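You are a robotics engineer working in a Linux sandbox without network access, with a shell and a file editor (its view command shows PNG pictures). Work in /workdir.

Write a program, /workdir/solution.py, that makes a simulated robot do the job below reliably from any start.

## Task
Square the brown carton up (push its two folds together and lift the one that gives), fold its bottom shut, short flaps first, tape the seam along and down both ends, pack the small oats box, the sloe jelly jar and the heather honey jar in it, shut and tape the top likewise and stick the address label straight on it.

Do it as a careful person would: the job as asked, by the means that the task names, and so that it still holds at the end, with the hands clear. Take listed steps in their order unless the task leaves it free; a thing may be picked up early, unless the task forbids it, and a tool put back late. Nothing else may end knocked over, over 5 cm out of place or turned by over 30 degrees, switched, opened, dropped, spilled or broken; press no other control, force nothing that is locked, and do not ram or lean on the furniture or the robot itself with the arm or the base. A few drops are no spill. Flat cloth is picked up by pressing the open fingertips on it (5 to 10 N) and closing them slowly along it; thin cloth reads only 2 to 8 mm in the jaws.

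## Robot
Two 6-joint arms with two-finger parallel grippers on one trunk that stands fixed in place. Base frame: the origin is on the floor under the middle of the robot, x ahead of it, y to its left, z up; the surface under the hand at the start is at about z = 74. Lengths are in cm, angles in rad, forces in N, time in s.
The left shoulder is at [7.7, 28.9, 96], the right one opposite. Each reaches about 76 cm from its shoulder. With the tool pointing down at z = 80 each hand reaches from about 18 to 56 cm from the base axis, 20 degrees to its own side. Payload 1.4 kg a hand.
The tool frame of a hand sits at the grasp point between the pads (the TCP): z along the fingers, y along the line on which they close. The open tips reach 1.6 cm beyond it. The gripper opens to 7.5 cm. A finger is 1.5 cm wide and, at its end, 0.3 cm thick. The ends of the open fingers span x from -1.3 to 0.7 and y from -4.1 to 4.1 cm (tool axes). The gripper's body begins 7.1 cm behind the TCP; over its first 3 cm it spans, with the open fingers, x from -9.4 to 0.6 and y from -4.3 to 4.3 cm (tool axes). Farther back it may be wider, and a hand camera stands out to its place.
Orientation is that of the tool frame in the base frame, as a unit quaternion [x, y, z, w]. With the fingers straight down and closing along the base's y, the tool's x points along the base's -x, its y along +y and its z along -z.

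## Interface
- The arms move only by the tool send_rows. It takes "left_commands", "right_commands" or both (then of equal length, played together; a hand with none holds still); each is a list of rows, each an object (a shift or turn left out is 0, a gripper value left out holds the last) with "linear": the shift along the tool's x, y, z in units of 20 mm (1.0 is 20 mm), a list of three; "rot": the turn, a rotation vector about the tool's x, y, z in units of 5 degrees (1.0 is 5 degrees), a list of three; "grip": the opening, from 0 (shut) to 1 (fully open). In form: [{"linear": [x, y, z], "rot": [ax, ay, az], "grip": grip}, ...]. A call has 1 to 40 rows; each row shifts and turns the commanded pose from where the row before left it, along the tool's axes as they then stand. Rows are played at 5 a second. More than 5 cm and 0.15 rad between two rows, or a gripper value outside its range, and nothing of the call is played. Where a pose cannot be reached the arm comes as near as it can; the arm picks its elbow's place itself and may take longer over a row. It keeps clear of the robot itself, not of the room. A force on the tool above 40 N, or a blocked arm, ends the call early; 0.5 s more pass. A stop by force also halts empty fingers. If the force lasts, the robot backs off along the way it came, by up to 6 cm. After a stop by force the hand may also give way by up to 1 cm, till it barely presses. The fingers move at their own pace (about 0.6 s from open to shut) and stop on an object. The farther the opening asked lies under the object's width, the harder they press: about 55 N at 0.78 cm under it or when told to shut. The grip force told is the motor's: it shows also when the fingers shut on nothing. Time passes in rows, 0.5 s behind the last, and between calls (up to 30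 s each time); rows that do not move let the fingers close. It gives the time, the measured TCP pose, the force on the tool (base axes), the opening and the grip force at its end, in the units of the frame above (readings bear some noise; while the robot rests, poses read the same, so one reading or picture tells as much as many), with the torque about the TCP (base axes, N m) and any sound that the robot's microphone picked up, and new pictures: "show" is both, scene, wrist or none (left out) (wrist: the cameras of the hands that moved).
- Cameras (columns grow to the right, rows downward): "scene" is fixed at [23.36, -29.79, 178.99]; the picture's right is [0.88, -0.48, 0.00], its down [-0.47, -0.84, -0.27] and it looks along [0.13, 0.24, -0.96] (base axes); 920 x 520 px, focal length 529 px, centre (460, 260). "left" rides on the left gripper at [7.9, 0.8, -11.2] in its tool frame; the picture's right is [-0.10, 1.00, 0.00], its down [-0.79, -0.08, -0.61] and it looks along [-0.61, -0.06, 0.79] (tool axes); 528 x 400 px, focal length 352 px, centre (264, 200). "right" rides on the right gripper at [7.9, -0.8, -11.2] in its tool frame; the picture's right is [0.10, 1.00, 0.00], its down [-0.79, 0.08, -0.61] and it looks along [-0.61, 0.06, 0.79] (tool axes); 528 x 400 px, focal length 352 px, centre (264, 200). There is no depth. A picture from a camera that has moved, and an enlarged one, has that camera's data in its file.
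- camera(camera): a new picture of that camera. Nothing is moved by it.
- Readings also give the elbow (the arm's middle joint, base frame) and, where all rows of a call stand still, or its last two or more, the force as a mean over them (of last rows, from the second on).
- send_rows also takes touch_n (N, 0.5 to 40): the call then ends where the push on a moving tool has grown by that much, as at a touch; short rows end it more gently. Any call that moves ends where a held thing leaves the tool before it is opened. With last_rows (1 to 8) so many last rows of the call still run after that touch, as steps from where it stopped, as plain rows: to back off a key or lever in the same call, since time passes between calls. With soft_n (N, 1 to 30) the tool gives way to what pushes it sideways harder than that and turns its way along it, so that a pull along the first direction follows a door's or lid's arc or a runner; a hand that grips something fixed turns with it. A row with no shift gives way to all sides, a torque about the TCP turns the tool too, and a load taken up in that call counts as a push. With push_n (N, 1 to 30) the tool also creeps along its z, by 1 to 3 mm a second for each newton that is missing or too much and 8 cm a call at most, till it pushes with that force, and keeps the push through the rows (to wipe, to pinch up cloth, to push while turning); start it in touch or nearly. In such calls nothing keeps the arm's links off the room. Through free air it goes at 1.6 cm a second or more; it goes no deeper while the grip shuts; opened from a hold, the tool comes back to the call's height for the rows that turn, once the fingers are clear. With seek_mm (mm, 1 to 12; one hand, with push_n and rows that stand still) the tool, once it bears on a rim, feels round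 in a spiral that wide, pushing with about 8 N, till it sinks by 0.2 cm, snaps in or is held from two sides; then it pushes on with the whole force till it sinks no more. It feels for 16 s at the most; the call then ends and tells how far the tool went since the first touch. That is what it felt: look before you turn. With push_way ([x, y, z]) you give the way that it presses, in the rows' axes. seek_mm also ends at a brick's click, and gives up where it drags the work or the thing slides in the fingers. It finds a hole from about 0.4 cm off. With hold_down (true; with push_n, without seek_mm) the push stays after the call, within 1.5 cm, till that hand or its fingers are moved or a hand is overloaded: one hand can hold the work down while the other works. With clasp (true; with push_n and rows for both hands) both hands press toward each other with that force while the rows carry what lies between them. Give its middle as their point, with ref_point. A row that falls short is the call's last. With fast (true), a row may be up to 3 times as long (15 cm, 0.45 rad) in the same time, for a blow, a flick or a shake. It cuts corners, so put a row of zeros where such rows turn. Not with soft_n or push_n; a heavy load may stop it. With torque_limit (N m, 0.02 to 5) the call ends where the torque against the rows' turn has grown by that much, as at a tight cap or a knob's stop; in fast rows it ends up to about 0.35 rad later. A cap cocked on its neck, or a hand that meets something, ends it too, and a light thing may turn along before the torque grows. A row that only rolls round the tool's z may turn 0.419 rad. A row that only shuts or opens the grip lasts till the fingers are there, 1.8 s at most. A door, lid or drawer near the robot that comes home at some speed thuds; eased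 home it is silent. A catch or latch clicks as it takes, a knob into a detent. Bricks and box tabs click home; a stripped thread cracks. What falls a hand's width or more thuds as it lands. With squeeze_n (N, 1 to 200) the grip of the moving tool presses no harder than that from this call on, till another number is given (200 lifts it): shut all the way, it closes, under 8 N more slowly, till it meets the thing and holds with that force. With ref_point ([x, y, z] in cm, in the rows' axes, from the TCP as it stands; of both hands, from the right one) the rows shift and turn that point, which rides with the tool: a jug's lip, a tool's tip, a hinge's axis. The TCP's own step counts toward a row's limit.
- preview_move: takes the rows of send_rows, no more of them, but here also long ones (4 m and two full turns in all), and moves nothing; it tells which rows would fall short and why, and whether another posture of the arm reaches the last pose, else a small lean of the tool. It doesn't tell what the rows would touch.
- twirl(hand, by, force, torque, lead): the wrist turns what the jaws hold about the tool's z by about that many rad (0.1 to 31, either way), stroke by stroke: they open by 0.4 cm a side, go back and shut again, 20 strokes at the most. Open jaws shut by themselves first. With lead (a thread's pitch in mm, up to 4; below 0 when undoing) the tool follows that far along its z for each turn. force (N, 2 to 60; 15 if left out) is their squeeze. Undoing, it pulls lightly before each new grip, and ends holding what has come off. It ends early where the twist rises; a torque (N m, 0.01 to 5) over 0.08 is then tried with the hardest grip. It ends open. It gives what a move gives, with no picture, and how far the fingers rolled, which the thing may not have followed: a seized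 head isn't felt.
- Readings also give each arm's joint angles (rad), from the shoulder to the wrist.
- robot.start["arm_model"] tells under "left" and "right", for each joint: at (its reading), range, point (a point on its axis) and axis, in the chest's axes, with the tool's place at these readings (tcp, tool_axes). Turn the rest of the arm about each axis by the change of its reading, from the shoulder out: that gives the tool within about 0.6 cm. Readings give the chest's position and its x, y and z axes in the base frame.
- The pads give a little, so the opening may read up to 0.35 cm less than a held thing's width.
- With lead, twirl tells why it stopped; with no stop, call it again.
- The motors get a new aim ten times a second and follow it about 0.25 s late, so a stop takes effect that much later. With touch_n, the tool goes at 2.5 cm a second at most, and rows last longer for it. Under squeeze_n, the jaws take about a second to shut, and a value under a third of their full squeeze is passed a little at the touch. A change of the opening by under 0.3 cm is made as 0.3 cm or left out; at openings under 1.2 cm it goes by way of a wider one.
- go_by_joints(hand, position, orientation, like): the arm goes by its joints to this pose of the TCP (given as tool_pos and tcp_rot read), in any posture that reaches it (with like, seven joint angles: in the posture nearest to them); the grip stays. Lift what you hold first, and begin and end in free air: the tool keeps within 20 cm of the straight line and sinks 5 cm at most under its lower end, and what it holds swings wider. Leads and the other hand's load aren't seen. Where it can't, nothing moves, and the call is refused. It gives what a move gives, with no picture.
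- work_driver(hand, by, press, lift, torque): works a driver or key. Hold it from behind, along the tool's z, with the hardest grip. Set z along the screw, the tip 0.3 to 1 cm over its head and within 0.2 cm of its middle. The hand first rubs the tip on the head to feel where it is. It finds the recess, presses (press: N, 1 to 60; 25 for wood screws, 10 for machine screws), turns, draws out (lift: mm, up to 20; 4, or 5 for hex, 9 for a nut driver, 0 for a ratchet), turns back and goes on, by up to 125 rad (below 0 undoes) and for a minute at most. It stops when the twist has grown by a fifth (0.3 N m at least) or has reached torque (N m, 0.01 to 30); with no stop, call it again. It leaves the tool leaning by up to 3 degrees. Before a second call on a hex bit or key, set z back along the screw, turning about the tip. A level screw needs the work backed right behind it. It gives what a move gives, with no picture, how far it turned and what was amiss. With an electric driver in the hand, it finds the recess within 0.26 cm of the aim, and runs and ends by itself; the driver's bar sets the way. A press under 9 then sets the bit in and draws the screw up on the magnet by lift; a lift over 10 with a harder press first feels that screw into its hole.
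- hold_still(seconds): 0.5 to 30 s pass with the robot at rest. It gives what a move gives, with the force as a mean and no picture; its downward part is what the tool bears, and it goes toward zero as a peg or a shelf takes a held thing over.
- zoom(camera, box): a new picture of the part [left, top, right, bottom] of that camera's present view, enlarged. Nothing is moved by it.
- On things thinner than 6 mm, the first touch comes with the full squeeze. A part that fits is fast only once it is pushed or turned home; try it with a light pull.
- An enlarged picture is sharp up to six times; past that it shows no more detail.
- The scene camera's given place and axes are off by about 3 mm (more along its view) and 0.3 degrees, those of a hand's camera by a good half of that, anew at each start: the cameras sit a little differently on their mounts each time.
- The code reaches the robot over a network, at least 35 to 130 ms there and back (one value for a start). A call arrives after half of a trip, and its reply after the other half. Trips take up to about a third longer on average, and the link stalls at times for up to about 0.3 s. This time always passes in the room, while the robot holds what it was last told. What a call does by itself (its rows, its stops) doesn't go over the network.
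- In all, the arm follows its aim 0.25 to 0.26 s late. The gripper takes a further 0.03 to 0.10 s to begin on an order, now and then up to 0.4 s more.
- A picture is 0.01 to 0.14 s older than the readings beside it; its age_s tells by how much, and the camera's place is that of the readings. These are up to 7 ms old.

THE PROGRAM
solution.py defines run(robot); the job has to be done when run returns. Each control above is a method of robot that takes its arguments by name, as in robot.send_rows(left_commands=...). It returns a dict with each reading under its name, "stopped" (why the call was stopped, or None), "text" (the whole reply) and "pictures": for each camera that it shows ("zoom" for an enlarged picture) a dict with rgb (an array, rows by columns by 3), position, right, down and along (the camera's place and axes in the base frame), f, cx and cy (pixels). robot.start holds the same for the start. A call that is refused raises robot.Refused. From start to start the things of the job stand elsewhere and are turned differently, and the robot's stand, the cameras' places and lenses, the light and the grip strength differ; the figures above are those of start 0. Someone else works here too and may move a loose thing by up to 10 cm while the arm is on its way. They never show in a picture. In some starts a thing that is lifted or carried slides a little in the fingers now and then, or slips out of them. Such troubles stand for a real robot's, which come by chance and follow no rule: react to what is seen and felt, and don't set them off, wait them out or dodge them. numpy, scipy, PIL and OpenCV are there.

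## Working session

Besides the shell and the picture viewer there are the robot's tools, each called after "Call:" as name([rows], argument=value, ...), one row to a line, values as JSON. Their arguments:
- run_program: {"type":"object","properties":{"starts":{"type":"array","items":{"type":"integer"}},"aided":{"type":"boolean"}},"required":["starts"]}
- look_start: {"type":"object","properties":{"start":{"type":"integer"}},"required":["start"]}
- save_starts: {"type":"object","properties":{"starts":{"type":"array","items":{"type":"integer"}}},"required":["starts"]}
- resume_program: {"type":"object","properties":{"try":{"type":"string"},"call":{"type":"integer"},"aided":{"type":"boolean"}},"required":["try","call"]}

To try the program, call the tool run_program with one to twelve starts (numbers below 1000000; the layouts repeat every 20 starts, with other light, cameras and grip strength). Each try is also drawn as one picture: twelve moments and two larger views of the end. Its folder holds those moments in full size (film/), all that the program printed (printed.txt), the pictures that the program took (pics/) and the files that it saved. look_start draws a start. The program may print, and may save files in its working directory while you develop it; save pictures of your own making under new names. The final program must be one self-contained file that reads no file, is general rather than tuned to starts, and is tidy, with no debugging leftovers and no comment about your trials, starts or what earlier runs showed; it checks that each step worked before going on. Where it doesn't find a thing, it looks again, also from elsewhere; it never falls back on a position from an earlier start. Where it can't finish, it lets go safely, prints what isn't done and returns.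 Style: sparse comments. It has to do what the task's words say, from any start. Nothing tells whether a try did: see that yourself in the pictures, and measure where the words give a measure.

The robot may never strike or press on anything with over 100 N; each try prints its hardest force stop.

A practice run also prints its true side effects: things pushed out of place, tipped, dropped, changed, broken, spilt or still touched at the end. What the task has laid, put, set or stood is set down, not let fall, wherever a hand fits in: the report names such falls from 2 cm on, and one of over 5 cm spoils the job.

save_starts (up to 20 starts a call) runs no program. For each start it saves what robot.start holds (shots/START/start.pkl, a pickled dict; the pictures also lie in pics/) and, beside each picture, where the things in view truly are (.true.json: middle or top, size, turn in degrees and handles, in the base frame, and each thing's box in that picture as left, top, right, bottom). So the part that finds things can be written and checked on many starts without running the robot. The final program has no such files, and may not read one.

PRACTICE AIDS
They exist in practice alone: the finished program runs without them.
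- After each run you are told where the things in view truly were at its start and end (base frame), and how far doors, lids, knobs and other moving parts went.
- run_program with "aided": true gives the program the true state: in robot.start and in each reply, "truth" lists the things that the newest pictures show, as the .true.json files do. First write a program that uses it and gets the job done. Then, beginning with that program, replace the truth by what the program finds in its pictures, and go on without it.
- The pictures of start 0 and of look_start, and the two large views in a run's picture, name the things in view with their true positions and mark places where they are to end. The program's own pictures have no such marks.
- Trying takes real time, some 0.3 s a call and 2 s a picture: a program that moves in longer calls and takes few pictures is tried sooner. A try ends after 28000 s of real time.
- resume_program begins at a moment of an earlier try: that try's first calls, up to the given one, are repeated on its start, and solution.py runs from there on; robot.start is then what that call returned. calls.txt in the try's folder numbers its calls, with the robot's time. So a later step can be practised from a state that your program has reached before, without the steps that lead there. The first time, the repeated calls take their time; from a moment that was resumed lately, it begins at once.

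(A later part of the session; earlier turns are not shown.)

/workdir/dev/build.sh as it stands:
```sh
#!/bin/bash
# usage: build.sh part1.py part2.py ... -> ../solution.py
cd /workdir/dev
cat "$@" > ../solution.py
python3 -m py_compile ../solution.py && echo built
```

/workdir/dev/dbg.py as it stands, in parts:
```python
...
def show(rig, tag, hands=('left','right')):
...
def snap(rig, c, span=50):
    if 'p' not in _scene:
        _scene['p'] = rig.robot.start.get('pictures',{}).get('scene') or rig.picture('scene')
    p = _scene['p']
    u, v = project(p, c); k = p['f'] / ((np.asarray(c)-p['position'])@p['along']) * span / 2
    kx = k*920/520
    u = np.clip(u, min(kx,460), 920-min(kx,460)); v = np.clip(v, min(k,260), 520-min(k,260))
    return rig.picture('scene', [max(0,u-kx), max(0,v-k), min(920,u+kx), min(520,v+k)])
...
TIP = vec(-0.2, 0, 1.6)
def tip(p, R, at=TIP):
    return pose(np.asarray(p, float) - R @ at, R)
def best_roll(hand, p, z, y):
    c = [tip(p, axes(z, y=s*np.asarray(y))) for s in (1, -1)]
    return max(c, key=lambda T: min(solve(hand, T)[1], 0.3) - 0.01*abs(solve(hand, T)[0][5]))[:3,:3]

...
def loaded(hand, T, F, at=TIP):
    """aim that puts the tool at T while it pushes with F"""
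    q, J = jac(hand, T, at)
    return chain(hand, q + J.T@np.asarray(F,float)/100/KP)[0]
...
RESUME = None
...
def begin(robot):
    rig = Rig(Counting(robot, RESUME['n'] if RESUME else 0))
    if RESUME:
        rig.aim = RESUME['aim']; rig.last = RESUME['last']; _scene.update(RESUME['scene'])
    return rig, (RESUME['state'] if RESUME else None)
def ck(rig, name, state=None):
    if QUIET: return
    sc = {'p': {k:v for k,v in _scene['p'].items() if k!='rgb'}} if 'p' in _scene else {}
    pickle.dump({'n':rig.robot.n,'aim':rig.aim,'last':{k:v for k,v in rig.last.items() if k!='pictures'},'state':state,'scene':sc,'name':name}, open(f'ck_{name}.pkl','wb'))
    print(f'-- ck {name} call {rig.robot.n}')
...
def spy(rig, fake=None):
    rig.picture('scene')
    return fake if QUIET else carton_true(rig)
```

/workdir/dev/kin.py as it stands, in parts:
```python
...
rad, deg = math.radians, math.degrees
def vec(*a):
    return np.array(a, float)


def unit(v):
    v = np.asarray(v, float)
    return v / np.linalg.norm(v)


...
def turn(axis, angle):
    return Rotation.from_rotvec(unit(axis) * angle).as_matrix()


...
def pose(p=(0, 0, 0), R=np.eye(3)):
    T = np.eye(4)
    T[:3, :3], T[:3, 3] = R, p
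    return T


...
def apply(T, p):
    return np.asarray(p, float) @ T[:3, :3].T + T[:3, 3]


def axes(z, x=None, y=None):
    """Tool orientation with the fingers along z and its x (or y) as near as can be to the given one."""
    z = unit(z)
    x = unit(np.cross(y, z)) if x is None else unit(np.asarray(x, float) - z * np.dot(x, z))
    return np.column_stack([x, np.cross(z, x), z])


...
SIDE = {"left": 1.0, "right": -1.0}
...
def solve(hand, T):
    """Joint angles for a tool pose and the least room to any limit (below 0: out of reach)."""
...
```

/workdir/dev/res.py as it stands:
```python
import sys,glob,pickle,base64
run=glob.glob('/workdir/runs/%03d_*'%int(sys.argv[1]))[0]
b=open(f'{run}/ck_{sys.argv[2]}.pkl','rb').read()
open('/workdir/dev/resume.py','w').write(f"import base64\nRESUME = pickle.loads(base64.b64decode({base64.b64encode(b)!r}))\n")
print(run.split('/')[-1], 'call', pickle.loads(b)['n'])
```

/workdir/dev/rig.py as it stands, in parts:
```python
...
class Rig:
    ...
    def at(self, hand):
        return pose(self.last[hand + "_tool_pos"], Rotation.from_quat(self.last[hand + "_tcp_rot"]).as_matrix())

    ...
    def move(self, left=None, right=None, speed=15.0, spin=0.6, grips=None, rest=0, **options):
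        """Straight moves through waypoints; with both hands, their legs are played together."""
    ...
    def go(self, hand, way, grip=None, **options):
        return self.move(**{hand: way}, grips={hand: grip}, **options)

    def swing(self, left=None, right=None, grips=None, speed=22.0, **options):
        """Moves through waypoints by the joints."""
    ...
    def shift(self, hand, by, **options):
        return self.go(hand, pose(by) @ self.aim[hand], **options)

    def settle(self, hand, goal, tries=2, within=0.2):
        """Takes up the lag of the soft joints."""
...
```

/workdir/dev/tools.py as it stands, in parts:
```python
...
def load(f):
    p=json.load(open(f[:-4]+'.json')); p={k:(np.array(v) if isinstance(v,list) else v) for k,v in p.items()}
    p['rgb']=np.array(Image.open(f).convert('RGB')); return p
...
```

View /workdir/start0/pics/000_scene.png

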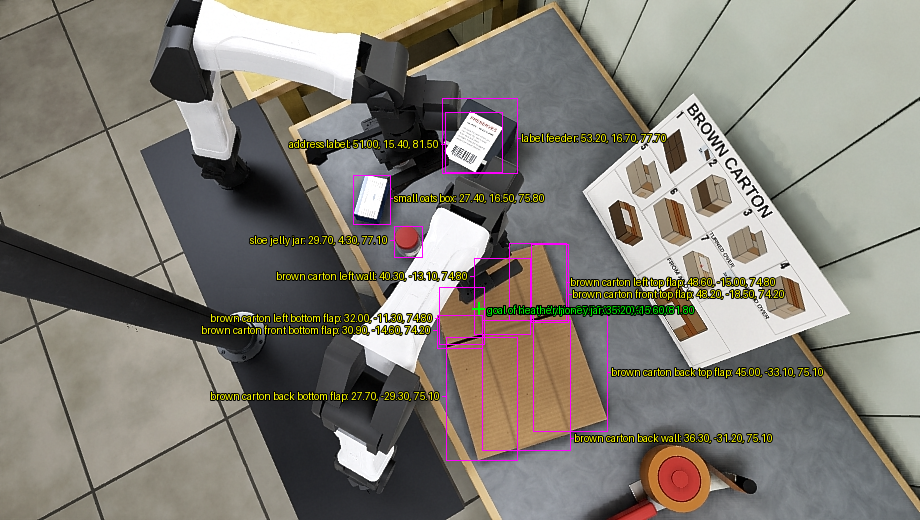

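```bash
cd /workdir/dev; cat mock.py; cat e4.py; python3 - <<'E'
import json
t=json.load(open('/workdir/shots/0/pics/000_scene.true.json'))
for x in (t if isinstance(t,list) else t.get('things',t)): print({k:v for k,v in x.items() if k!='box'})
E
```

```text
"""Kinematic dry run of solution.py: only checks reach and row limits."""
import sys, pickle, json, numpy as np, importlib.util, os
from scipy.spatial.transform import Rotation
spec = importlib.util.spec_from_file_location('sol', '/workdir/solution.py'); sol = importlib.util.module_from_spec(spec); spec.loader.exec_module(sol)
class Mock:
    class Refused(Exception): pass
    def __init__(s, n, start=None):
        s.start = pickle.load(open(f'/workdir/shots/{n}/start.pkl','rb'))
        T = {}
        for c in ['scene','left','right']:
            for t in json.load(open(f'/workdir/shots/{n}/pics/000_{c}.true.json'))['things']: T[t['name']] = t
        s.start['truth'] = list(T.values())
        if start: s.start.update(start)
        s.T = {h: sol.pose(s.start[h+'_tool_pos'], Rotation.from_quat(s.start[h+'_tcp_rot']).as_matrix()) for h in sol.SIDE}
        s.t = 0; s.n = 0; s.w = {h: s.start[h+'_width'] for h in sol.SIDE}
    def reply(s):
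        r = dict(s.start); r['time'] = s.t; r['text'] = ''; r['stopped'] = None
        for h in sol.SIDE:
            r[h+'_tool_pos'] = s.T[h][:3,3].tolist(); r[h+'_tcp_rot'] = Rotation.from_matrix(s.T[h][:3,:3]).as_quat().tolist(); r[h+'_width'] = s.w[h]
        r['pictures'] = dict(s.start['pictures']); r['pictures']['zoom'] = r['pictures']['scene']
        return r
    def send_rows(s, left_commands=None, right_commands=None, **o):
        s.n += 1
        for h, rows in (('left', left_commands), ('right', right_commands)):
            if not rows: continue
            assert len(rows) <= 40
            worst = (9, None)
            for r in rows:
                l, a = np.array(r.get('linear',[0,0,0]))*2, np.array(r.get('rot',[0,0,0]))*np.radians(5)
                assert np.linalg.norm(l) <= 5.001 and np.linalg.norm(a) <= 0.1501, (l, a)
                s.T[h] = s.T[h] @ sol.pose(l, Rotation.from_rotvec(a).as_matrix())
                if 'grip' in r: s.w[h] = r['grip']*7.5
                q, room = sol.solve(h, s.T[h])
                if room < worst[0]: worst = (room, q, s.T[h][:3,3])
            if worst[0] < 0.04: print('MOCK call', s.n, h, 'room %.2f' % worst[0], np.round(worst[1],2), np.round(worst[2],1))
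        s.t += len(left_commands or right_commands)/5 + 0.6
        return s.reply()
    def camera(s, **k): s.n += 1; return s.reply()
    zoom = hold_still = camera
if __name__ == '__main__':
    os.chdir('/tmp'); sol.QUIET = True
    start = pickle.load(open(sys.argv[2],'rb')) if len(sys.argv) > 2 else None
    m = Mock(int(sys.argv[1]), start); sol.run(m); print('mock time', round(m.t), 'calls', m.n)

ROLLER=vec(22.9,-3.35,0)
def gun_at(P,t,psi):
    u=-Z*math.cos(psi)-t*math.sin(psi); v=-t*math.cos(psi)+Z*math.sin(psi)
    R=np.column_stack([u,v,np.cross(u,v)])
    return pose(P-R@ROLLER,R)
def run(robot):
    rig, st = begin(robot)
    if st is None: st = pickle.load(open('/workdir/runs/011_start13/ck_up.pkl','rb'))['state']
    c,e,n,G,P,t = st
    G = [G]
    def aim(P, psi, F=0*Z, lean=0):
        g = gun_at(P,t,rad(psi)); g = pose(P)@pose(R=turn(t,rad(lean)))@pose(-P)@g
        return burdened('right', g@G[0], [(apply(inv(G[0]),vec(11,1,0)), -5*Z), (apply(inv(G[0]),ROLLER), F)])
    def look(tag, cam='left', fix=False):
        show(rig, tag, ('right',)); rig.picture(cam)
        if QUIET: return
        g = thing(rig,'red tape gun'); T = gun_true(g, rig.at('right')@inv(G[0]))
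        print('      roller', apply(T,ROLLER), 'tilt', g['tilt'], 'psi %.0f' % deg(math.atan2(-T[:3,0]@t, -T[2,0])), 'yaw err %.0f' % deg(T[:3,2]@t), [x['name'] for x in rig._truth if 'tape' in x['name'] and 'gun' not in x['name']])
        if fix: G[0] = inv(T)@rig.at('right')
    P = c + 22*e + 1*n + 2.5*Z
    rig.swing(left=view_pose('left', P-6*e+1*Z, [vec(0.0,-1,-0.5),vec(-0.3,-1,-0.5)], (46,44), row=60), right=aim(P+4*Z, 20))
    look('above', fix=True)
    for psi, dn in ((60,2), (-33,2), (40,8.5)):
        P = c + 23*e + dn*n + 2.4*Z
        rig.go('right', [aim(P+3*Z,psi), aim(P+0.5*Z,psi)], speed=10)
        rig.go('right', aim(P,psi,13*Z), speed=4, rest=5); look('press %d'%psi)
        rig.go('right', aim(P+9*t,psi,13*Z), speed=4); look('drag')
        rig.go('right', aim(P+10*t+5*Z,psi), speed=4); look('up')
{'name': 'brown carton', 'centre': [39.6, -16.6, 74.2], 'size': [22.0, 10.1, 0.4], 'yaw': -102.0, 'tilt': 0, 'foot_top_z': [74.0, 74.3]}
{'name': 'small oats box', 'centre': [27.4, 16.5, 75.8], 'size': [9.0, 5.0, 3.6], 'yaw': 49.0, 'tilt': 0, 'foot_top_z': [74.0, 77.6]}
{'name': 'brown carton inside', 'top': [35.2, -15.6, 81.8], 'size': [20.8, 13.8], 'yaw': -102.0}
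{'name': 'sloe jelly jar', 'centre': [29.7, 4.3, 77.1], 'size': [5.2, 5.2, 6.2], 'yaw': 36.0, 'tilt': 0, 'foot_top_z': [74.0, 80.2]}
{'name': 'heather honey jar', 'centre': [37.1, 23.5, 77.1], 'size': [5.2, 5.2, 6.2], 'yaw': -93.0, 'tilt': 0, 'foot_top_z': [74.0, 80.2]}
{'name': 'address label', 'centre': [51.0, 15.4, 81.5], 'size': [7.6, 11.4, 0.0], 'yaw': -59.0, 'tilt': 0, 'foot_top_z': [81.4, 81.6]}
{'name': 'brown carton left bottom flap', 'centre': [32.0, -11.3, 74.8], 'handles': [[28.6, -13.0, 74.9]], 'moves': 'turns', 'axis': [-0.22, -0.98, 0.03], 'pivot': [35.8, -12.1, 74.8], 'now': 0.0, 'shut_open': [90.0, 0.0]}
{'name': 'brown carton front bottom flap', 'centre': [30.9, -14.6, 74.2], 'handles': [[28.8, -10.5, 74.2]], 'moves': 'turns', 'axis': [0.22, 0.98, 0.0], 'pivot': [34.6, -15.5, 74.2], 'now': 0.0, 'shut_open': [90.0, 0.0]}
{'name': 'brown carton left wall', 'centre': [40.3, -13.1, 74.8], 'moves': 'turns', 'axis': [-0.98, 0.22, 0.0], 'pivot': [38.7, -20.5, 74.9], 'now': 2.0, 'shut_open': [90.0, 0.0]}
{'name': 'brown carton left top flap', 'centre': [48.6, -15.0, 74.8], 'handles': [[51.5, -15.6, 74.8]], 'moves': 'turns', 'axis': [0.22, 0.98, -0.03], 'pivot': [44.9, -14.1, 74.8], 'now': 0.0, 'shut_open': [90.0, 0.0]}
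{'name': 'brown carton back bottom flap', 'centre': [27.7, -29.3, 75.1], 'handles': [[24.0, -32.1, 75.1]], 'moves': 'turns', 'axis': [-0.22, -0.98, 0.0], 'pivot': [31.4, -30.1, 75.1], 'now': 0.0, 'shut_open': [90.0, 0.0]}
{'name': 'brown carton front top flap', 'centre': [48.2, -18.5, 74.2], 'handles': [[51.1, -19.1, 74.2]], 'moves': 'turns', 'axis': [-0.22, -0.98, 0.0], 'pivot': [44.5, -17.7, 74.2], 'now': 0.0, 'shut_open': [90.0, 0.0]}
{'name': 'label feeder', 'centre': [53.2, 16.7, 77.7], 'size': [12.0, 11.8, 7.5], 'yaw': -59.0, 'tilt': 0, 'foot_top_z': [74.0, 81.5]}
{'name': 'brown carton back wall', 'centre': [36.3, -31.2, 75.1], 'moves': 'turns', 'axis': [-0.98, 0.22, 0.0], 'pivot': [34.0, -41.9, 74.9], 'now': 178.0, 'shut_open': [90.0, 0.0]}
{'name': 'brown carton back top flap', 'centre': [45.0, -33.1, 75.1], 'handles': [[47.9, -33.8, 75.1]], 'moves': 'turns', 'axis': [0.22, 0.98, 0.0], 'pivot': [41.3, -32.3, 75.1], 'now': 0.0, 'shut_open': [90.0, 0.0]}
```

```bash
cd /workdir/dev; cat > e_open.py <<'E'

def open_up(rig, c, e, n, top=105):
    A, B, C = c - 11*e, c + 11*e, c + 26*e
    RL = best_roll('left', A, -Z*math.cos(rad(45)) + e*math.sin(rad(45)), e)
    RR = axes(-Z*math.cos(rad(15)) + unit(-e+0.3*n)*math.sin(rad(15)), y=-e)
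    rig.swing(left=tip(A-1.0*e+5*Z, RL), right=tip(C+1.6*e+5*Z, RR), grips={'left':0,'right':0})
    rig.move(left=[tip(A-1.0*e+1*Z, RL), loaded('left',tip(A-1.0*e+0.2*Z, RL),-7*Z)], right=[tip(C+1.6*e+1*Z, RR), loaded('right',tip(C+1.6*e+0.2*Z, RR),-5*Z)], speed=8)
    p = apply(rig.at('right'),TIP); PL = rig.at('left')
    G = tip(C+1.6*e+(p[2]-74+0.25)*Z, RR); rig.go('right', pose(0.2*Z)@G, speed=4); rig.settle('right',G,2,0.15)
    rig.shift('right',-3.2*e, speed=4)
    P = rig.at('right'); print('h', apply(P,TIP)[2]-p[2])
    rig.move(left=loaded('left',PL,8*e-7*Z), right=loaded('right',P,-8*e), speed=6); P = rig.at('right')
    arc = lambda a: 15*(e*(math.cos(rad(a))-math.cos(rad(2))) + Z*(math.sin(rad(a))-math.sin(rad(2))))
    dia = lambda a: unit(22*e + 15*(e*math.cos(rad(a))+Z*math.sin(rad(a))))
    rig.move(left=[loaded('left',PL,F*e-7*Z) for F in (12,26)], right=[loaded('right',pose(arc(9))@P,-F*dia(9)) for F in (12,26)], speed=6)
    show(rig,'9'); spy(rig)
    sch = [(14,14),(25,9),(45,5),(68,4),(90,3),(top,3)]
    rig.move(left=[loaded('left',PL,F*e-7*Z) for a,F in sch], right=[loaded('right',pose(arc(a))@P,-F*dia(a)) for a,F in sch], speed=8)
    return RL, RR
E
./build.sh kin.py rig.py dbg.py e_open.py e6.py; python3 mock.py 0
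```

```text
built
h 0.2500000000000142
0.12695540739448308 right 1 55
mock time 40 calls 34
```

Call:
run_program(starts=[0], aided=true)

```text
start 0: the program ran to its end; ended at 47 s after 35 calls; force stops 0; side effects: none; picture: runs/019_start0/film.png
truly, at the start (base frame, cm): brown carton middle [39.6, -16.6, 74.2], turned -102.0 degrees; small oats box middle [27.4, 16.5, 75.8], turned 49.0 degrees; brown carton inside top [35.2, -15.6, 81.8], turned -102.0 degrees; sloe jelly jar middle [29.7, 4.3, 77.1], turned 36.0 degrees; heather honey jar middle [37.1, 23.5, 77.1], turned -93.0 degrees; address label middle [51.0, 15.4, 81.5], turned -59.0 degrees; brown carton left bottom flap middle [32.0, -11.3, 74.8], turned to 0.0 degrees (shut 90.0, open 0.0); brown carton front bottom flap middle [30.9, -14.6, 74.2], turned to 0.0 degrees (shut 90.0, open 0.0); brown carton left wall middle [40.3, -13.1, 74.8], turned to 2.0 degrees (shut 90.0, open 0.0); brown carton left top flap middle [48.6, -15.0, 74.8], turned to 0.0 degrees (shut 90.0, open 0.0); brown carton back bottom flap middle [27.7, -29.3, 75.1], turned to 0.0 degrees (shut 90.0, open 0.0); brown carton front top flap middle [48.2, -18.5, 74.2], turned to 0.0 degrees (shut 90.0, open 0.0); label feeder middle [53.2, 16.7, 77.7], turned -59.0 degrees; brown carton back wall middle [36.3, -31.2, 75.1], turned to 178.0 degrees (shut 90.0, open 0.0); brown carton back top flap middle [45.0, -33.1, 75.1], turned to 0.0 degrees (shut 90.0, open 0.0)
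truly, at the end (base frame, cm): brown carton middle [37.0, -12.8, 86.6], turned -96.0 degrees; small oats box middle [27.4, 16.5, 75.8], turned 49.0 degrees; brown carton inside top [44.6, -13.6, 91.1], turned -96.0 degrees; sloe jelly jar middle [29.7, 4.3, 77.1], turned 36.0 degrees; heather honey jar middle [37.1, 23.5, 77.1], turned -93.0 degrees; address label middle [51.0, 15.4, 81.5], turned -59.0 degrees; brown carton left wall middle [42.5, -8.1, 86.6], turned to 38.4 degrees (shut 90.0, open 0.0); brown carton left top flap middle [42.6, -8.1, 78.2], turned to -1.4 degrees (shut 90.0, open 0.0); brown carton left bottom flap middle [42.5, -8.1, 95.1], turned to -0.0 degrees (shut 90.0, open 0.0); brown carton right bottom flap middle [39.8, -30.2, 95.1], turned to -0.0 degrees (shut 90.0, open 0.0); label feeder middle [53.2, 16.7, 77.7], turned -59.0 degrees; brown carton front top flap middle [37.0, -12.8, 77.8], turned to 1.4 degrees (shut 90.0, open 0.0); brown carton front bottom flap middle [37.0, -12.8, 95.5], turned to 0.0 degrees (shut 90.0, open 0.0); brown carton back bottom flap middle [45.4, -25.5, 95.5], turned to -0.9 degrees (shut 90.0, open 0.0); brown carton right wall middle [39.9, -30.2, 86.6], turned to 38.4 degrees (shut 90.0, open 0.0); brown carton back wall middle [45.4, -25.5, 86.6], turned to 141.6 degrees (shut 90.0, open 0.0)
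truly, parts that move: brown carton left bottom flap turns from 90 (shut) to 0 (open) degrees: 0 at the start, 0 to 0 on the way, -0 at the end; brown carton front bottom flap turns from 90 (shut) to 0 (open) degrees: 0 at the start, 0 to 0 on the way, 0 at the end; brown carton left wall turns from 90 (shut) to 0 (open) degrees: 2 at the start, 2 to 105.8 on the way, 38.4 at the end; brown carton left top flap turns from 90 (shut) to 0 (open) degrees: 0 at the start, -1.4 to 3.8 on the way, -1.4 at the end; brown carton back bottom flap turns from 90 (shut) to 0 (open) degrees: 0 at the start, -11.2 to 14 on the way, -0.9 at the end; brown carton front top flap turns from 90 (shut) to 0 (open) degrees: 0 at the start, 0 to 2.6 on the way, 1.4 at the end; brown carton back wall turns from 90 (shut) to 0 (open) degrees: 178 at the start, 74.2 to 178 on the way, 141.6 at the end; brown carton back top flap turns from 90 (shut) to 0 (open) degrees: 0 at the start, 0 to 1.3 on the way, 1.3 at the end
h 0.19845560246567118
[12.4] 9 | l [41.1 -4.1 75.9] e[ 4.2  6.5 -1.9] r14.2 F[ 4 24 10] w0.00 | r [ 34.2 -40.6  77.5] e[  1.4 -10.9  -3.5] r28.2 F[ -4 -25   0] w0.00
   carton o[ 38.2 -22.9  75.5] yaw-102 c[ 0.98 -0.2   0.  ] th8.1 cost0.01 fB=0 kB=-0 lB=-0 fT=0 kT=-0 lT=-0
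[17.2] open | l [41.5 -3.4 75.4] e[ 1.  -0.6  2.8] r4.1 F[0 2 6] w0.00 | r [ 37.5 -23.1  89.5] e[-0.7 -1.1 -0.2] r2.4 F[-4 -4  0] w0.00
   carton o[ 39.6 -13.4  82.1] yaw-103 c[ 0.98 -0.22 -0.01] th105.9 cost0.02 fB=0 kB=-0 lB=-0 rB=-0 fT=0 kT=-0 lT=4
   carton o[ 38.3 -19.   79.6] yaw-101 c[ 0.98 -0.2  -0.  ] th44.6 cost0.02 kB=0 lB=-0 rB=-0 kT=0 lT=1 rT=-0
-- ck lying call 14
0.14833186059774514 right 1 45
[28.0] in | r [ 28.4 -22.4  86.6] e[-0.   0.1  0.4] r0.5 F[-2  0  1] w7.47
[34.0] pinch | r [ 29.8 -23.1  88. ] e[-0.  -0.3  0.3] r1.8 F[0 0 1] w0.71
   carton o[ 41.6 -18.   80.2] yaw-99 c[ 0.95 -0.14 -0.26] th23.2 cost0.02 fB=0 kB=-10 lB=-0 rB=-0 kT=0 lT=-1
   carton o[ 36.7 -17.5  87. ] yaw-98 c[ 0.4  -0.03 -0.92] th25.3 cost0.02 fB=0 kB=-3 lB=-0 rB=-0 fT=3 lT=-1
[38.3] hang | r [ 39.3 -25.5  99.9] e[-0.1 -0.   0.7] r1.9 F[-4  0  1] w0.28
   carton o[ 39.8 -18.1  87.2] yaw-98 c[ 0.17  0.01 -0.99] th25.3 cost0.02 fB=0 kB=4 lB=-0 rB=-2 fT=3 lT=-1
   carton o[ 41.  -19.1  87.2] yaw-99 c[ 0.01  0.03 -1.  ] th37.6 cost0.02 fB=0 kB=7 lB=-0 rB=-4 fT=2 lT=-1
[42.5] down | r [ 48.9 -26.   98.6] e[0.5 1.2 3.4] r5.8 F[-2  5 10] w0.47
   carton o[ 44.3 -19.2  87.2] yaw-98 c[-0.23  0.03 -0.97] th37.8 cost0.02 fB=0 kB=14 lB=-0 rB=-9 fT=2 lT=-1
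   carton o[ 41.2 -19.2  86.6] yaw-96 c[-0. -0. -1.] th38.5 cost0.01 fB=0 kB=-1 lB=-0 rB=-0 fT=1 lT=-1
-- ck stand call 35
```

View /workdir/runs/019_start0/film.png

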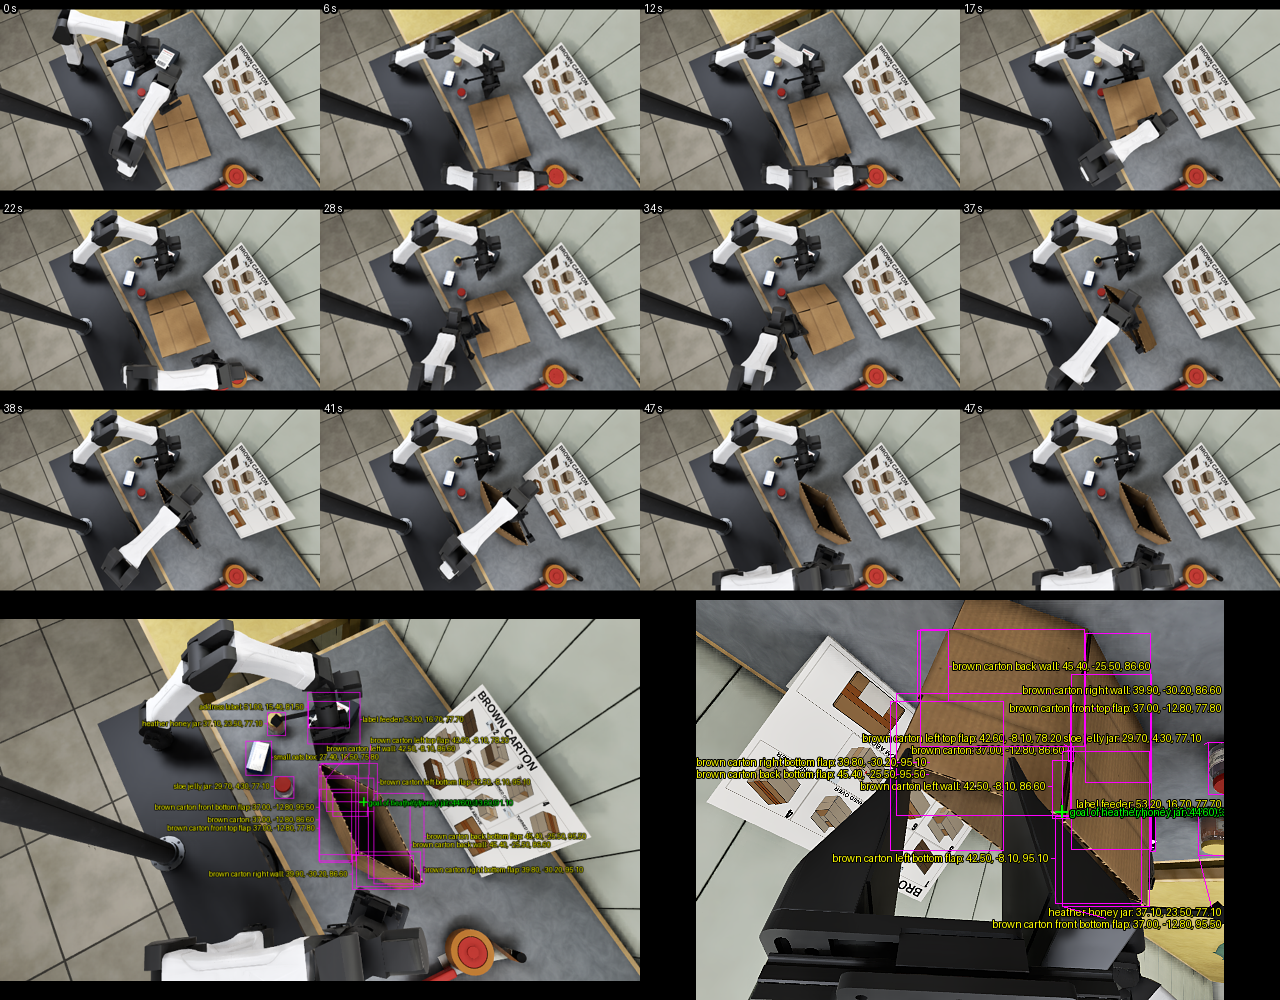

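```bash
cd /workdir/dev; cat > e8.py <<'E'

def run(robot):
    rig, st = begin(robot)
    o, a, b, c, th, fl = spy(rig, (vec(41.2,-19.2,86.6), turn(Z,rad(-96))@X, turn(Z,rad(-6))@X, -Z, rad(38.5), {}))
    a = unit(a*[1,1,0]); b = np.cross(Z,a)
    def grip(hand, th, tilt, sgn, z=97.6, o=o, a=a):
        b = np.cross(Z,a)
        s = a*math.cos(th)+b*math.sin(th)
        p = o - SIDE[hand]*11.17*a; p = vec(p[0],p[1],z)
        return pose(p, axes(-Z*math.cos(rad(tilt))+s*math.sin(rad(tilt)), x=sgn*s))
    pick = {}
    for h in SIDE:
        pick[h] = max(((t,sg) for t in (0,10,20,30,40) for sg in (1,-1)), key=lambda k: min(0.2,min(solve(h,grip(h,t,*k,z=z))[1] for t,z in ((th,102),(th,97),(1.57,102),(2.3,102),(2.3,97))))-k[0]/1000)
    print(pick)
    G = lambda th, **k: {h:grip(h,th,*pick[h],**k) for h in SIDE}
    rig.shift('left', 10*Z+4*Y)
    rig.swing(**G(th,z=103), grips={'left':4,'right':4})
    rig.move(**G(th), speed=6); show(rig,'in'); snap(rig,o+8*Z,50)
    for ang, hold in ((90,0),(110,0),(110,12),(130,0)):
        rig.move(**G(th), grips={'left':0,'right':0}, squeeze_n=20)
        rig.move(left=[G(t)['left'] for t in np.linspace(th,rad(ang),5)], right=[G(t)['right'] for t in np.linspace(th,rad(ang),5)], spin=0.5)
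        show(rig,'sheared %d'%ang); spy(rig)
        if hold: rig.robot.hold_still(seconds=hold)
        rig.move(**G(rad(ang)), grips={'left':7.5,'right':7.5})
        rig.move(left=[G(rad(ang-25))['left'],G(rad(ang-25),z=103)['left']], right=[G(rad(ang-25))['right'],G(rad(ang-25),z=103)['right']])
        spy(rig); rig.robot.hold_still(seconds=10)
        o2, a2, b, c, th, fl = spy(rig,(o,a,b,c,rad(ang-45),{})); a2 = unit(a2*[1,1,0])
        G = lambda th, **k: {h:grip(h,th,*pick[h],o=o2,a=a2,**k) for h in SIDE}
        ck(rig,'sq%d'%ang)
        if ang < 130: rig.move(**G(th,z=103), grips={'left':4,'right':4}); rig.move(**G(th), speed=6)
    snap(rig,o+8*Z,50)
E
python3 res.py 19 stand; ./build.sh kin.py rig.py dbg.py resume.py e8.py; python3 mock.py 0
```

```text
019_start0 call 35
built
{'left': (40, -1), 'right': (20, -1)}
MOCK call 2 left room -0.25 [0.66 0.45 0.89 1.79 1.56 0.65] [ 30.2   7.7 106.9]
MOCK call 3 left room -0.41 [0.93 0.95 0.24 1.95 1.88 0.33] [ 33.1  -0.2 102.7]
MOCK call 3 right room -0.43 [0.41 1.18 0.47 1.96 1.55 1.98] [42.8 -9.3 87.9]
MOCK call 4 left room -0.28 [1.11 1.04 0.24 1.73 2.07 0.1 ] [ 33.8  -8.6 100.5]
MOCK call 4 right room -0.33 [0.42 1.13 0.62 1.87 1.55 1.99] [42.3 -9.1 86.9]
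MOCK call 6 right room -0.10 [0.45 1.04 0.93 1.64 1.54 2.02] [40.6 -8.3 83. ]
MOCK call 7 left room -0.54 [1.16 1.21 0.24 2.07 2.53 1.19] [34.  -5.9 97.2]
MOCK call 7 right room -0.10 [0.45 1.04 0.93 1.64 1.54 2.02] [40.6 -8.3 83. ]
MOCK call 9 left room -0.54 [1.16 1.21 0.24 2.07 2.53 1.19] [34.  -5.9 97.2]
MOCK call 10 left room -0.50 [1.16 1.09 0.24 1.86 2.35 0.6 ] [ 33.8  -9.3 101.3]
MOCK call 10 right room -0.14 [0.41 1.01 0.77 1.68 1.58 1.55] [42.8 -9.3 87.9]
MOCK call 14 left room -0.45 [1.15 1.07 0.24 1.82 2.29 0.46] [ 33.8  -9.3 101.3]
MOCK call 14 right room -0.35 [0.41 1.13 0.56 1.88 1.57 1.88] [42.8 -9.3 87.9]
MOCK call 15 left room -0.29 [1.12 1.05 0.24 1.75 2.15 0.21] [ 33.8  -8.6 100.5]
MOCK call 15 right room -0.27 [0.42 1.09 0.68 1.81 1.56 1.89] [42.3 -9.1 86.9]
MOCK call 16 right room -0.05 [0.45 1.02 0.97 1.59 1.55 1.91] [40.6 -8.3 83. ]
MOCK call 17 left room -0.86 [1.16 1.29 0.24 2.39 2.55 1.79] [34.  -5.9 97.2]
MOCK call 17 right room -0.05 [0.45 1.02 0.97 1.59 1.55 1.91] [40.6 -8.3 83. ]
MOCK call 19 left room -0.86 [1.16 1.29 0.24 2.39 2.55 1.79] [34.  -5.9 97.2]
MOCK call 20 left room -0.76 [1.16 1.26 0.24 2.3  2.55 1.61] [34.  -5.9 97.2]
MOCK call 20 right room 0.04 [0.41 0.92 0.92 1.5  1.56 1.22] [42.8 -9.3 87.9]
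MOCK call 24 left room -0.65 [1.18 1.12 0.24 2.   2.46 0.92] [ 33.8  -9.3 101.3]
MOCK call 24 right room -0.14 [0.41 1.01 0.77 1.68 1.58 1.55] [42.8 -9.3 87.9]
MOCK call 25 left room -0.41 [1.16 1.09 0.24 1.85 2.35 0.6 ] [ 33.8  -8.6 100.5]
MOCK call 25 right room -0.09 [0.42 0.99 0.85 1.62 1.58 1.56] [42.3 -9.1 86.9]
MOCK call 26 left room -0.15 [1.13 1.03 0.44 1.69 2.35 0.56] [34.  -5.9 97.2]
MOCK call 27 left room -0.86 [1.16 1.29 0.24 2.39 2.55 1.79] [34.  -5.9 97.2]
MOCK call 30 left room -0.86 [1.16 1.29 0.24 2.39 2.55 1.79] [34.  -5.9 97.2]
MOCK call 31 left room -0.76 [1.16 1.26 0.24 2.3  2.55 1.61] [34.  -5.9 97.2]
MOCK call 31 right room 0.04 [0.41 0.92 0.92 1.5  1.56 1.22] [42.8 -9.3 87.9]
MOCK call 35 left room -0.65 [1.18 1.12 0.24 2.   2.46 0.92] [ 33.8  -9.3 101.3]
MOCK call 35 right room -0.14 [0.41 1.01 0.77 1.68 1.58 1.55] [42.8 -9.3 87.9]
MOCK call 36 left room -0.41 [1.16 1.09 0.24 1.85 2.35 0.6 ] [ 33.8  -8.6 100.5]
MOCK call 36 right room -0.09 [0.42 0.99 0.85 1.62 1.58 1.56] [42.3 -9.1 86.9]
MOCK call 37 left room -0.15 [1.13 1.03 0.44 1.69 2.35 0.56] [34.  -5.9 97.2]
MOCK call 38 left room -1.11 [1.15 1.35 0.24 2.65 2.45 2.31] [34.  -5.9 97.2]
MOCK call 40 left room -1.11 [1.15 1.35 0.24 2.65 2.45 2.31] [34.  -5.9 97.2]
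MOCK call 41 left room -1.05 [1.15 1.33 0.24 2.58 2.49 2.17] [34.  -5.9 97.2]
mock time 40 calls 45
```

Call:
resume_program(try="019_start0", call=35, aided=true)

```text
start 0: the program ran to its end; ended at 160 s after 45 calls; force stops 0; side effects: none; picture: runs/020_start0/film.png
truly, at the start (base frame, cm): brown carton middle [39.6, -16.6, 74.2], turned -102.0 degrees; small oats box middle [27.4, 16.5, 75.8], turned 49.0 degrees; brown carton inside top [35.2, -15.6, 81.8], turned -102.0 degrees; sloe jelly jar middle [29.7, 4.3, 77.1], turned 36.0 degrees; heather honey jar middle [37.1, 23.5, 77.1], turned -93.0 degrees; address label middle [51.0, 15.4, 81.5], turned -59.0 degrees; brown carton left bottom flap middle [32.0, -11.3, 74.8], turned to 0.0 degrees (shut 90.0, open 0.0); brown carton front bottom flap middle [30.9, -14.6, 74.2], turned to 0.0 degrees (shut 90.0, open 0.0); brown carton left wall middle [40.3, -13.1, 74.8], turned to 2.0 degrees (shut 90.0, open 0.0); brown carton left top flap middle [48.6, -15.0, 74.8], turned to 0.0 degrees (shut 90.0, open 0.0); brown carton back bottom flap middle [27.7, -29.3, 75.1], turned to 0.0 degrees (shut 90.0, open 0.0); brown carton front top flap middle [48.2, -18.5, 74.2], turned to 0.0 degrees (shut 90.0, open 0.0); label feeder middle [53.2, 16.7, 77.7], turned -59.0 degrees; brown carton back wall middle [36.3, -31.2, 75.1], turned to 178.0 degrees (shut 90.0, open 0.0); brown carton back top flap middle [45.0, -33.1, 75.1], turned to 0.0 degrees (shut 90.0, open 0.0)
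truly, at the end (base frame, cm): brown carton middle [33.4, -19.9, 86.6], turned -52.0 degrees; small oats box middle [27.4, 16.5, 75.8], turned 49.0 degrees; brown carton inside top [39.5, -15.2, 91.1], turned -52.0 degrees; sloe jelly jar middle [29.7, 4.3, 77.1], turned 36.0 degrees; heather honey jar middle [37.1, 23.5, 77.1], turned -93.0 degrees; address label middle [51.0, 15.4, 81.5], turned -59.0 degrees; brown carton left bottom flap middle [34.0, -9.1, 95.1], turned to -1.2 degrees (shut 90.0, open 0.0); brown carton right bottom flap middle [47.7, -26.7, 95.1], turned to 1.2 degrees (shut 90.0, open 0.0); brown carton front bottom flap middle [33.4, -19.9, 95.5], turned to -0.6 degrees (shut 90.0, open 0.0); brown carton left wall middle [34.0, -9.2, 86.6], turned to 65.6 degrees (shut 90.0, open 0.0); brown carton right wall middle [47.7, -26.8, 86.6], turned to 65.6 degrees (shut 90.0, open 0.0); brown carton back bottom flap middle [48.3, -16.0, 95.5], turned to -0.7 degrees (shut 90.0, open 0.0); brown carton back wall middle [48.3, -16.1, 86.6], turned to 114.4 degrees (shut 90.0, open 0.0); brown carton left top flap middle [34.0, -9.1, 78.2], turned to -1.2 degrees (shut 90.0, open 0.0); brown carton right top flap middle [47.7, -26.9, 78.2], turned to -0.9 degrees (shut 90.0, open 0.0); brown carton front top flap middle [33.5, -19.9, 77.8], turned to 1.2 degrees (shut 90.0, open 0.0)
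truly, parts that move: brown carton left bottom flap turns from 90 (shut) to 0 (open) degrees: 0 at the start, -2.4 to 3 on the way, -1.2 at the end; brown carton front bottom flap turns from 90 (shut) to 0 (open) degrees: 0 at the start, -0.7 to 0 on the way, -0.6 at the end; brown carton left wall turns from 90 (shut) to 0 (open) degrees: 2 at the start, 2 to 105.8 on the way, 65.6 at the end; brown carton left top flap turns from 90 (shut) to 0 (open) degrees: 0 at the start, -1.4 to 3.8 on the way, -1.2 at the end; brown carton back bottom flap turns from 90 (shut) to 0 (open) degrees: 0 at the start, -11.2 to 14 on the way, -0.7 at the end; brown carton front top flap turns from 90 (shut) to 0 (open) degrees: 0 at the start, 0 to 2.6 on the way, 1.2 at the end; brown carton back wall turns from 90 (shut) to 0 (open) degrees: 178 at the start, 74.2 to 178 on the way, 114.4 at the end; brown carton back top flap turns from 90 (shut) to 0 (open) degrees: 0 at the start, -0.1 to 7.9 on the way, 1 at the end
 -1)}
[53.8] in | l [42.3 -7.9 97. ] e[-0.1  0.1 -0.6] r1.3 F[ 3 -3  1] w4.00 | r [ 40.  -30.2  97.6] e[ 0.   0.1 -0. ] r0.5 F[3 0 2] w3.97
[60.8] sheared 90 | l [42.4 -7.5 97.8] e[0.  0.6 0.2] r0.3 F[-2  2 -2] w0.31 | r [ 40.3 -30.1  97.7] e[0.3 0.2 0.1] r2.3 F[3 2 1] w0.31
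   carton o[ 41.2 -18.9  87.1] yaw-94 c[ 0.03  0.03 -1.  ] th86.4 cost0.02 fB=-1 kB=-1 lB=0 fT=1 kT=1 lT=-1
   carton o[ 39.9 -18.4  86.6] yaw-80 c[ 0.  0. -1.] th56.4 cost0.01 fB=-1 kB=-1 lB=0 fT=1 kT=1 lT=-1
   carton o[ 39.9 -18.4  86.6] yaw-80 c[ 0.  0. -1.] th56.4 cost0.01 fB=-1 kB=-1 lB=0 fT=1 kT=1 lT=-1
-- ck sq90 call 48
[85.4] sheared 110 | l [38.  -7.1 97.5] e[ 0.   0.3 -0.1] r1.0 F[-1 -2  1] w0.31 | r [ 41.7 -29.5  97.5] e[-0.1 -0.1 -0.1] r0.4 F[-2  2  0] w0.34 // left hand out of reach, approached as far as the arm can: row 13 (row 13: joint 4 at its end (1 is at the shoulder); short by 0.1 cm and 0.07 rad)
   carton o[ 39.7 -18.8  86.7] yaw-79 c[ 0.   -0.01 -1.  ] th104.5 cost0.01 fB=-1 kB=-1 lB=0 fT=1 kT=1 lT=-1
   carton o[ 41.3 -18.7  86.6] yaw-62 c[ 0. -0. -1.] th60.0 cost0.01 fB=-1 kB=-1 lB=-0 fT=1 kT=1 lT=-1
   carton o[ 41.3 -18.7  86.6] yaw-62 c[ 0. -0. -1.] th60.0 cost0.01 fB=-1 kB=-1 lB=-0 fT=1 kT=1 lT=-1
-- ck sq110 call 58
[109.5] sheared 110 | l [36.2 -8.1 97.3] e[ 0.1  0.7 -0.3] r2.3 F[-2  2 -2] w0.37 | r [ 46.1 -28.5  97.6] e[-0.4  0.1 -0. ] r0.8 F[-3  1 -2] w0.43 // left hand out of reach, approached as far as the arm can: row 9 (row 9: joint 4 at its end (1 is at the shoulder); short by 0.1 cm and 0.052 rad)
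   carton o[ 41.  -18.8  87.1] yaw-62 c[-0.01 -0.01 -1.  ] th89.9 cost0.02 fB=-1 kB=-1 lB=-1 fT=1 kT=1 lT=-1
   carton o[ 41.1 -19.1  86.6] yaw-56 c[ 0.  0. -1.] th64.6 cost0.01 fB=-1 kB=-1 lB=-1 fT=1 kT=1 lT=-1
   carton o[ 41.1 -19.1  86.6] yaw-56 c[ 0.  0. -1.] th64.6 cost0.01 fB=-1 kB=-1 lB=-1 fT=1 kT=1 lT=-1
-- ck sq110 call 69
[145.2] sheared 130 | l [34.9 -8.8 97.5] e[ 0.   1.1 -0.1] r2.8 F[-1  2 -2] w0.34 | r [ 46.9 -28.1  97.7] e[-0.5  0.3  0.1] r0.7 F[-2  1 -2] w0.40 // left hand out of reach, approached as far as the arm can: row 5 (row 5: joint 4 at its end (1 is at the shoulder); short by 0.1 cm and 0.087 rad)
   carton o[ 40.8 -18.8  87.1] yaw-58 c[-0.01  0.01 -1.  ] th83.5 cost0.02 fB=-1 kB=-1 lB=-2 fT=1 kT=1 lT=-1
   carton o[ 40.9 -18.   86.6] yaw-52 c[-0. -0. -1.] th65.7 cost0.01 fB=-1 kB=-1 lB=-1 fT=1 kT=1 lT=-1
   carton o[ 40.9 -18.   86.6] yaw-52 c[-0. -0. -1.] th65.7 cost0.01 fB=-1 kB=-1 lB=-1 fT=1 kT=1 lT=-1
-- ck sq130 call 79
```

```bash
cd /workdir/dev; python3 - <<'E'
s=open('mock.py').read()
s=s.replace("        s.t = 0;","        if getattr(sol,'RESUME',None): s.T = {h: T.copy() for h,T in sol.RESUME['aim'].items()}\n        s.t = 0;")
open('mock.py','w').write(s)
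E
cat > e9.py <<'E'

def run(robot):
    rig, st = begin(robot)
    o, a, b, c, th, fl = spy(rig, (vec(39.9,-18.4,86.6), turn(Z,rad(-80))@X, turn(Z,rad(10))@X, -Z, rad(56), {}))
    a = unit(a*[1,1,0]); b = np.cross(Z,a)
    def push(h, phi, th, r=5.0, tilt=25, out=0.0, up=0, fwd=10):
        m = (a*math.sin(th)-b*math.cos(th))*SIDE[h]; s = a*math.cos(th)+b*math.sin(th)
        H = o - SIDE[h]*11*a + 4.62*Z; f = rad(phi)
        p = H + r*(m*math.sin(f)+Z*math.cos(f)) + (0.5+out)*(-m*math.cos(f)+Z*math.sin(f)) + up*Z
        return tip(p, axes(-Z+m*math.tan(rad(tilt))+s*math.tan(rad(fwd))*0, x=-m))
    def both(*ks, **o): return rig.move(**{h:[push(h,*k) for k in ks] for h in SIDE}, **o)
    rig.swing(**{h:push(h,0,th,5,35,4,4) for h in SIDE}, grips={'left':7.5,'right':7.5})
    both((0,th,5,35,3)); show(rig,'out')
    both((10,th,5,30),(30,rad(70),5,25), speed=6); spy(rig)
    both((50,rad(80),5,25), speed=6); spy(rig); snap(rig,o+8*Z,45)
    both((70,rad(90),5,25), speed=6); spy(rig)
    both((90,rad(90),5,25), speed=6); show(rig,'90'); spy(rig); snap(rig,o+8*Z,45)
    ck(rig,'short',(o,a,b))
    both((90,rad(90),5,25,0,8), speed=6); spy(rig)
    both((90,rad(90),5,25),(110,rad(90),4,20),(125,rad(90),4,15), speed=6); show(rig,'125'); spy(rig)
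    both((90,rad(90),4,25),(90,rad(90),4,25,0,8), speed=6); spy(rig)
    rig.go('left', push('left',90,rad(90),4,40,0,5))
    rig.go('right', [push('right',90,rad(90),4,15),push('right',125,rad(90),4,5),push('right',150,rad(90),4,0),push('right',165,rad(90),4,0)], speed=6); show(rig,'165'); spy(rig); snap(rig,o+8*Z,45)
    rig.go('right', [push('right',125,rad(90),4,5),push('right',90,rad(90),4,25),push('right',90,rad(90),4,25,0,8)], speed=6); spy(rig)
    rig.robot.hold_still(seconds=20); spy(rig); snap(rig,o+8*Z,45)
E
python3 res.py 20 sq90; ./build.sh kin.py rig.py dbg.py resume.py e9.py; python3 mock.py 0
```

```text
020_start0 call 48
built
MOCK call 2 left room -0.03 [ 0.63  0.88  0.44  1.54  0.98 -1.31] [ 43.   -4.5 102. ]
MOCK call 4 left room 0.03 [ 0.84  0.88  0.58  1.4   1.23 -0.86] [37.8 -8.8 97.2]
MOCK call 6 left room 0.04 [ 0.85  0.88  0.61  1.34  1.26 -0.76] [37.9 -9.5 96.7]
MOCK call 14 left room -0.28 [ 0.88  1.    0.24  1.51  1.36 -0.48] [ 38.7 -11.6 101.1]
MOCK call 14 right room -0.04 [ 0.05  0.36  1.26  1.58  1.14 -1.71] [ 41.1 -25.2 101.1]
MOCK call 16 left room -0.22 [ 0.88  1.02  0.24  1.49  1.36 -0.48] [ 38.7 -11.6  99.9]
MOCK call 16 right room 0.01 [ 0.05  0.35  1.32  1.53  1.14 -1.71] [ 41.1 -25.2  99.9]
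MOCK call 18 left room -0.21 [ 0.87  1.    0.24  1.52  1.36 -0.49] [ 38.5 -10.7 101.1]
MOCK call 18 right room -0.06 [ 0.02  0.37  1.25  1.59  1.14 -1.74] [ 41.3 -26.1 101.1]
MOCK call 20 left room 0.04 [ 0.85  0.82  0.61  1.25  1.31 -0.48] [ 38.5 -10.6 100. ]
MOCK call 21 right room -0.00 [ 0.04  0.36  1.31  1.54  1.16 -1.72] [ 41.3 -26.1 100. ]
MOCK call 24 right room -0.06 [ 0.02  0.37  1.25  1.59  1.14 -1.74] [ 41.3 -26.1 101.1]
mock time 24 calls 28
```

```bash
cd /workdir/dev; sed -i 's/s\*math.tan(rad(fwd))\*0/b*math.tan(rad(fwd))/; s/25,0,8)/35,0,7)/g; s/40,0,5/45,0,5/' e9.py; ./build.sh kin.py rig.py dbg.py resume.py e9.py; python3 mock.py 0
```

```text
built
mock time 23 calls 28
```

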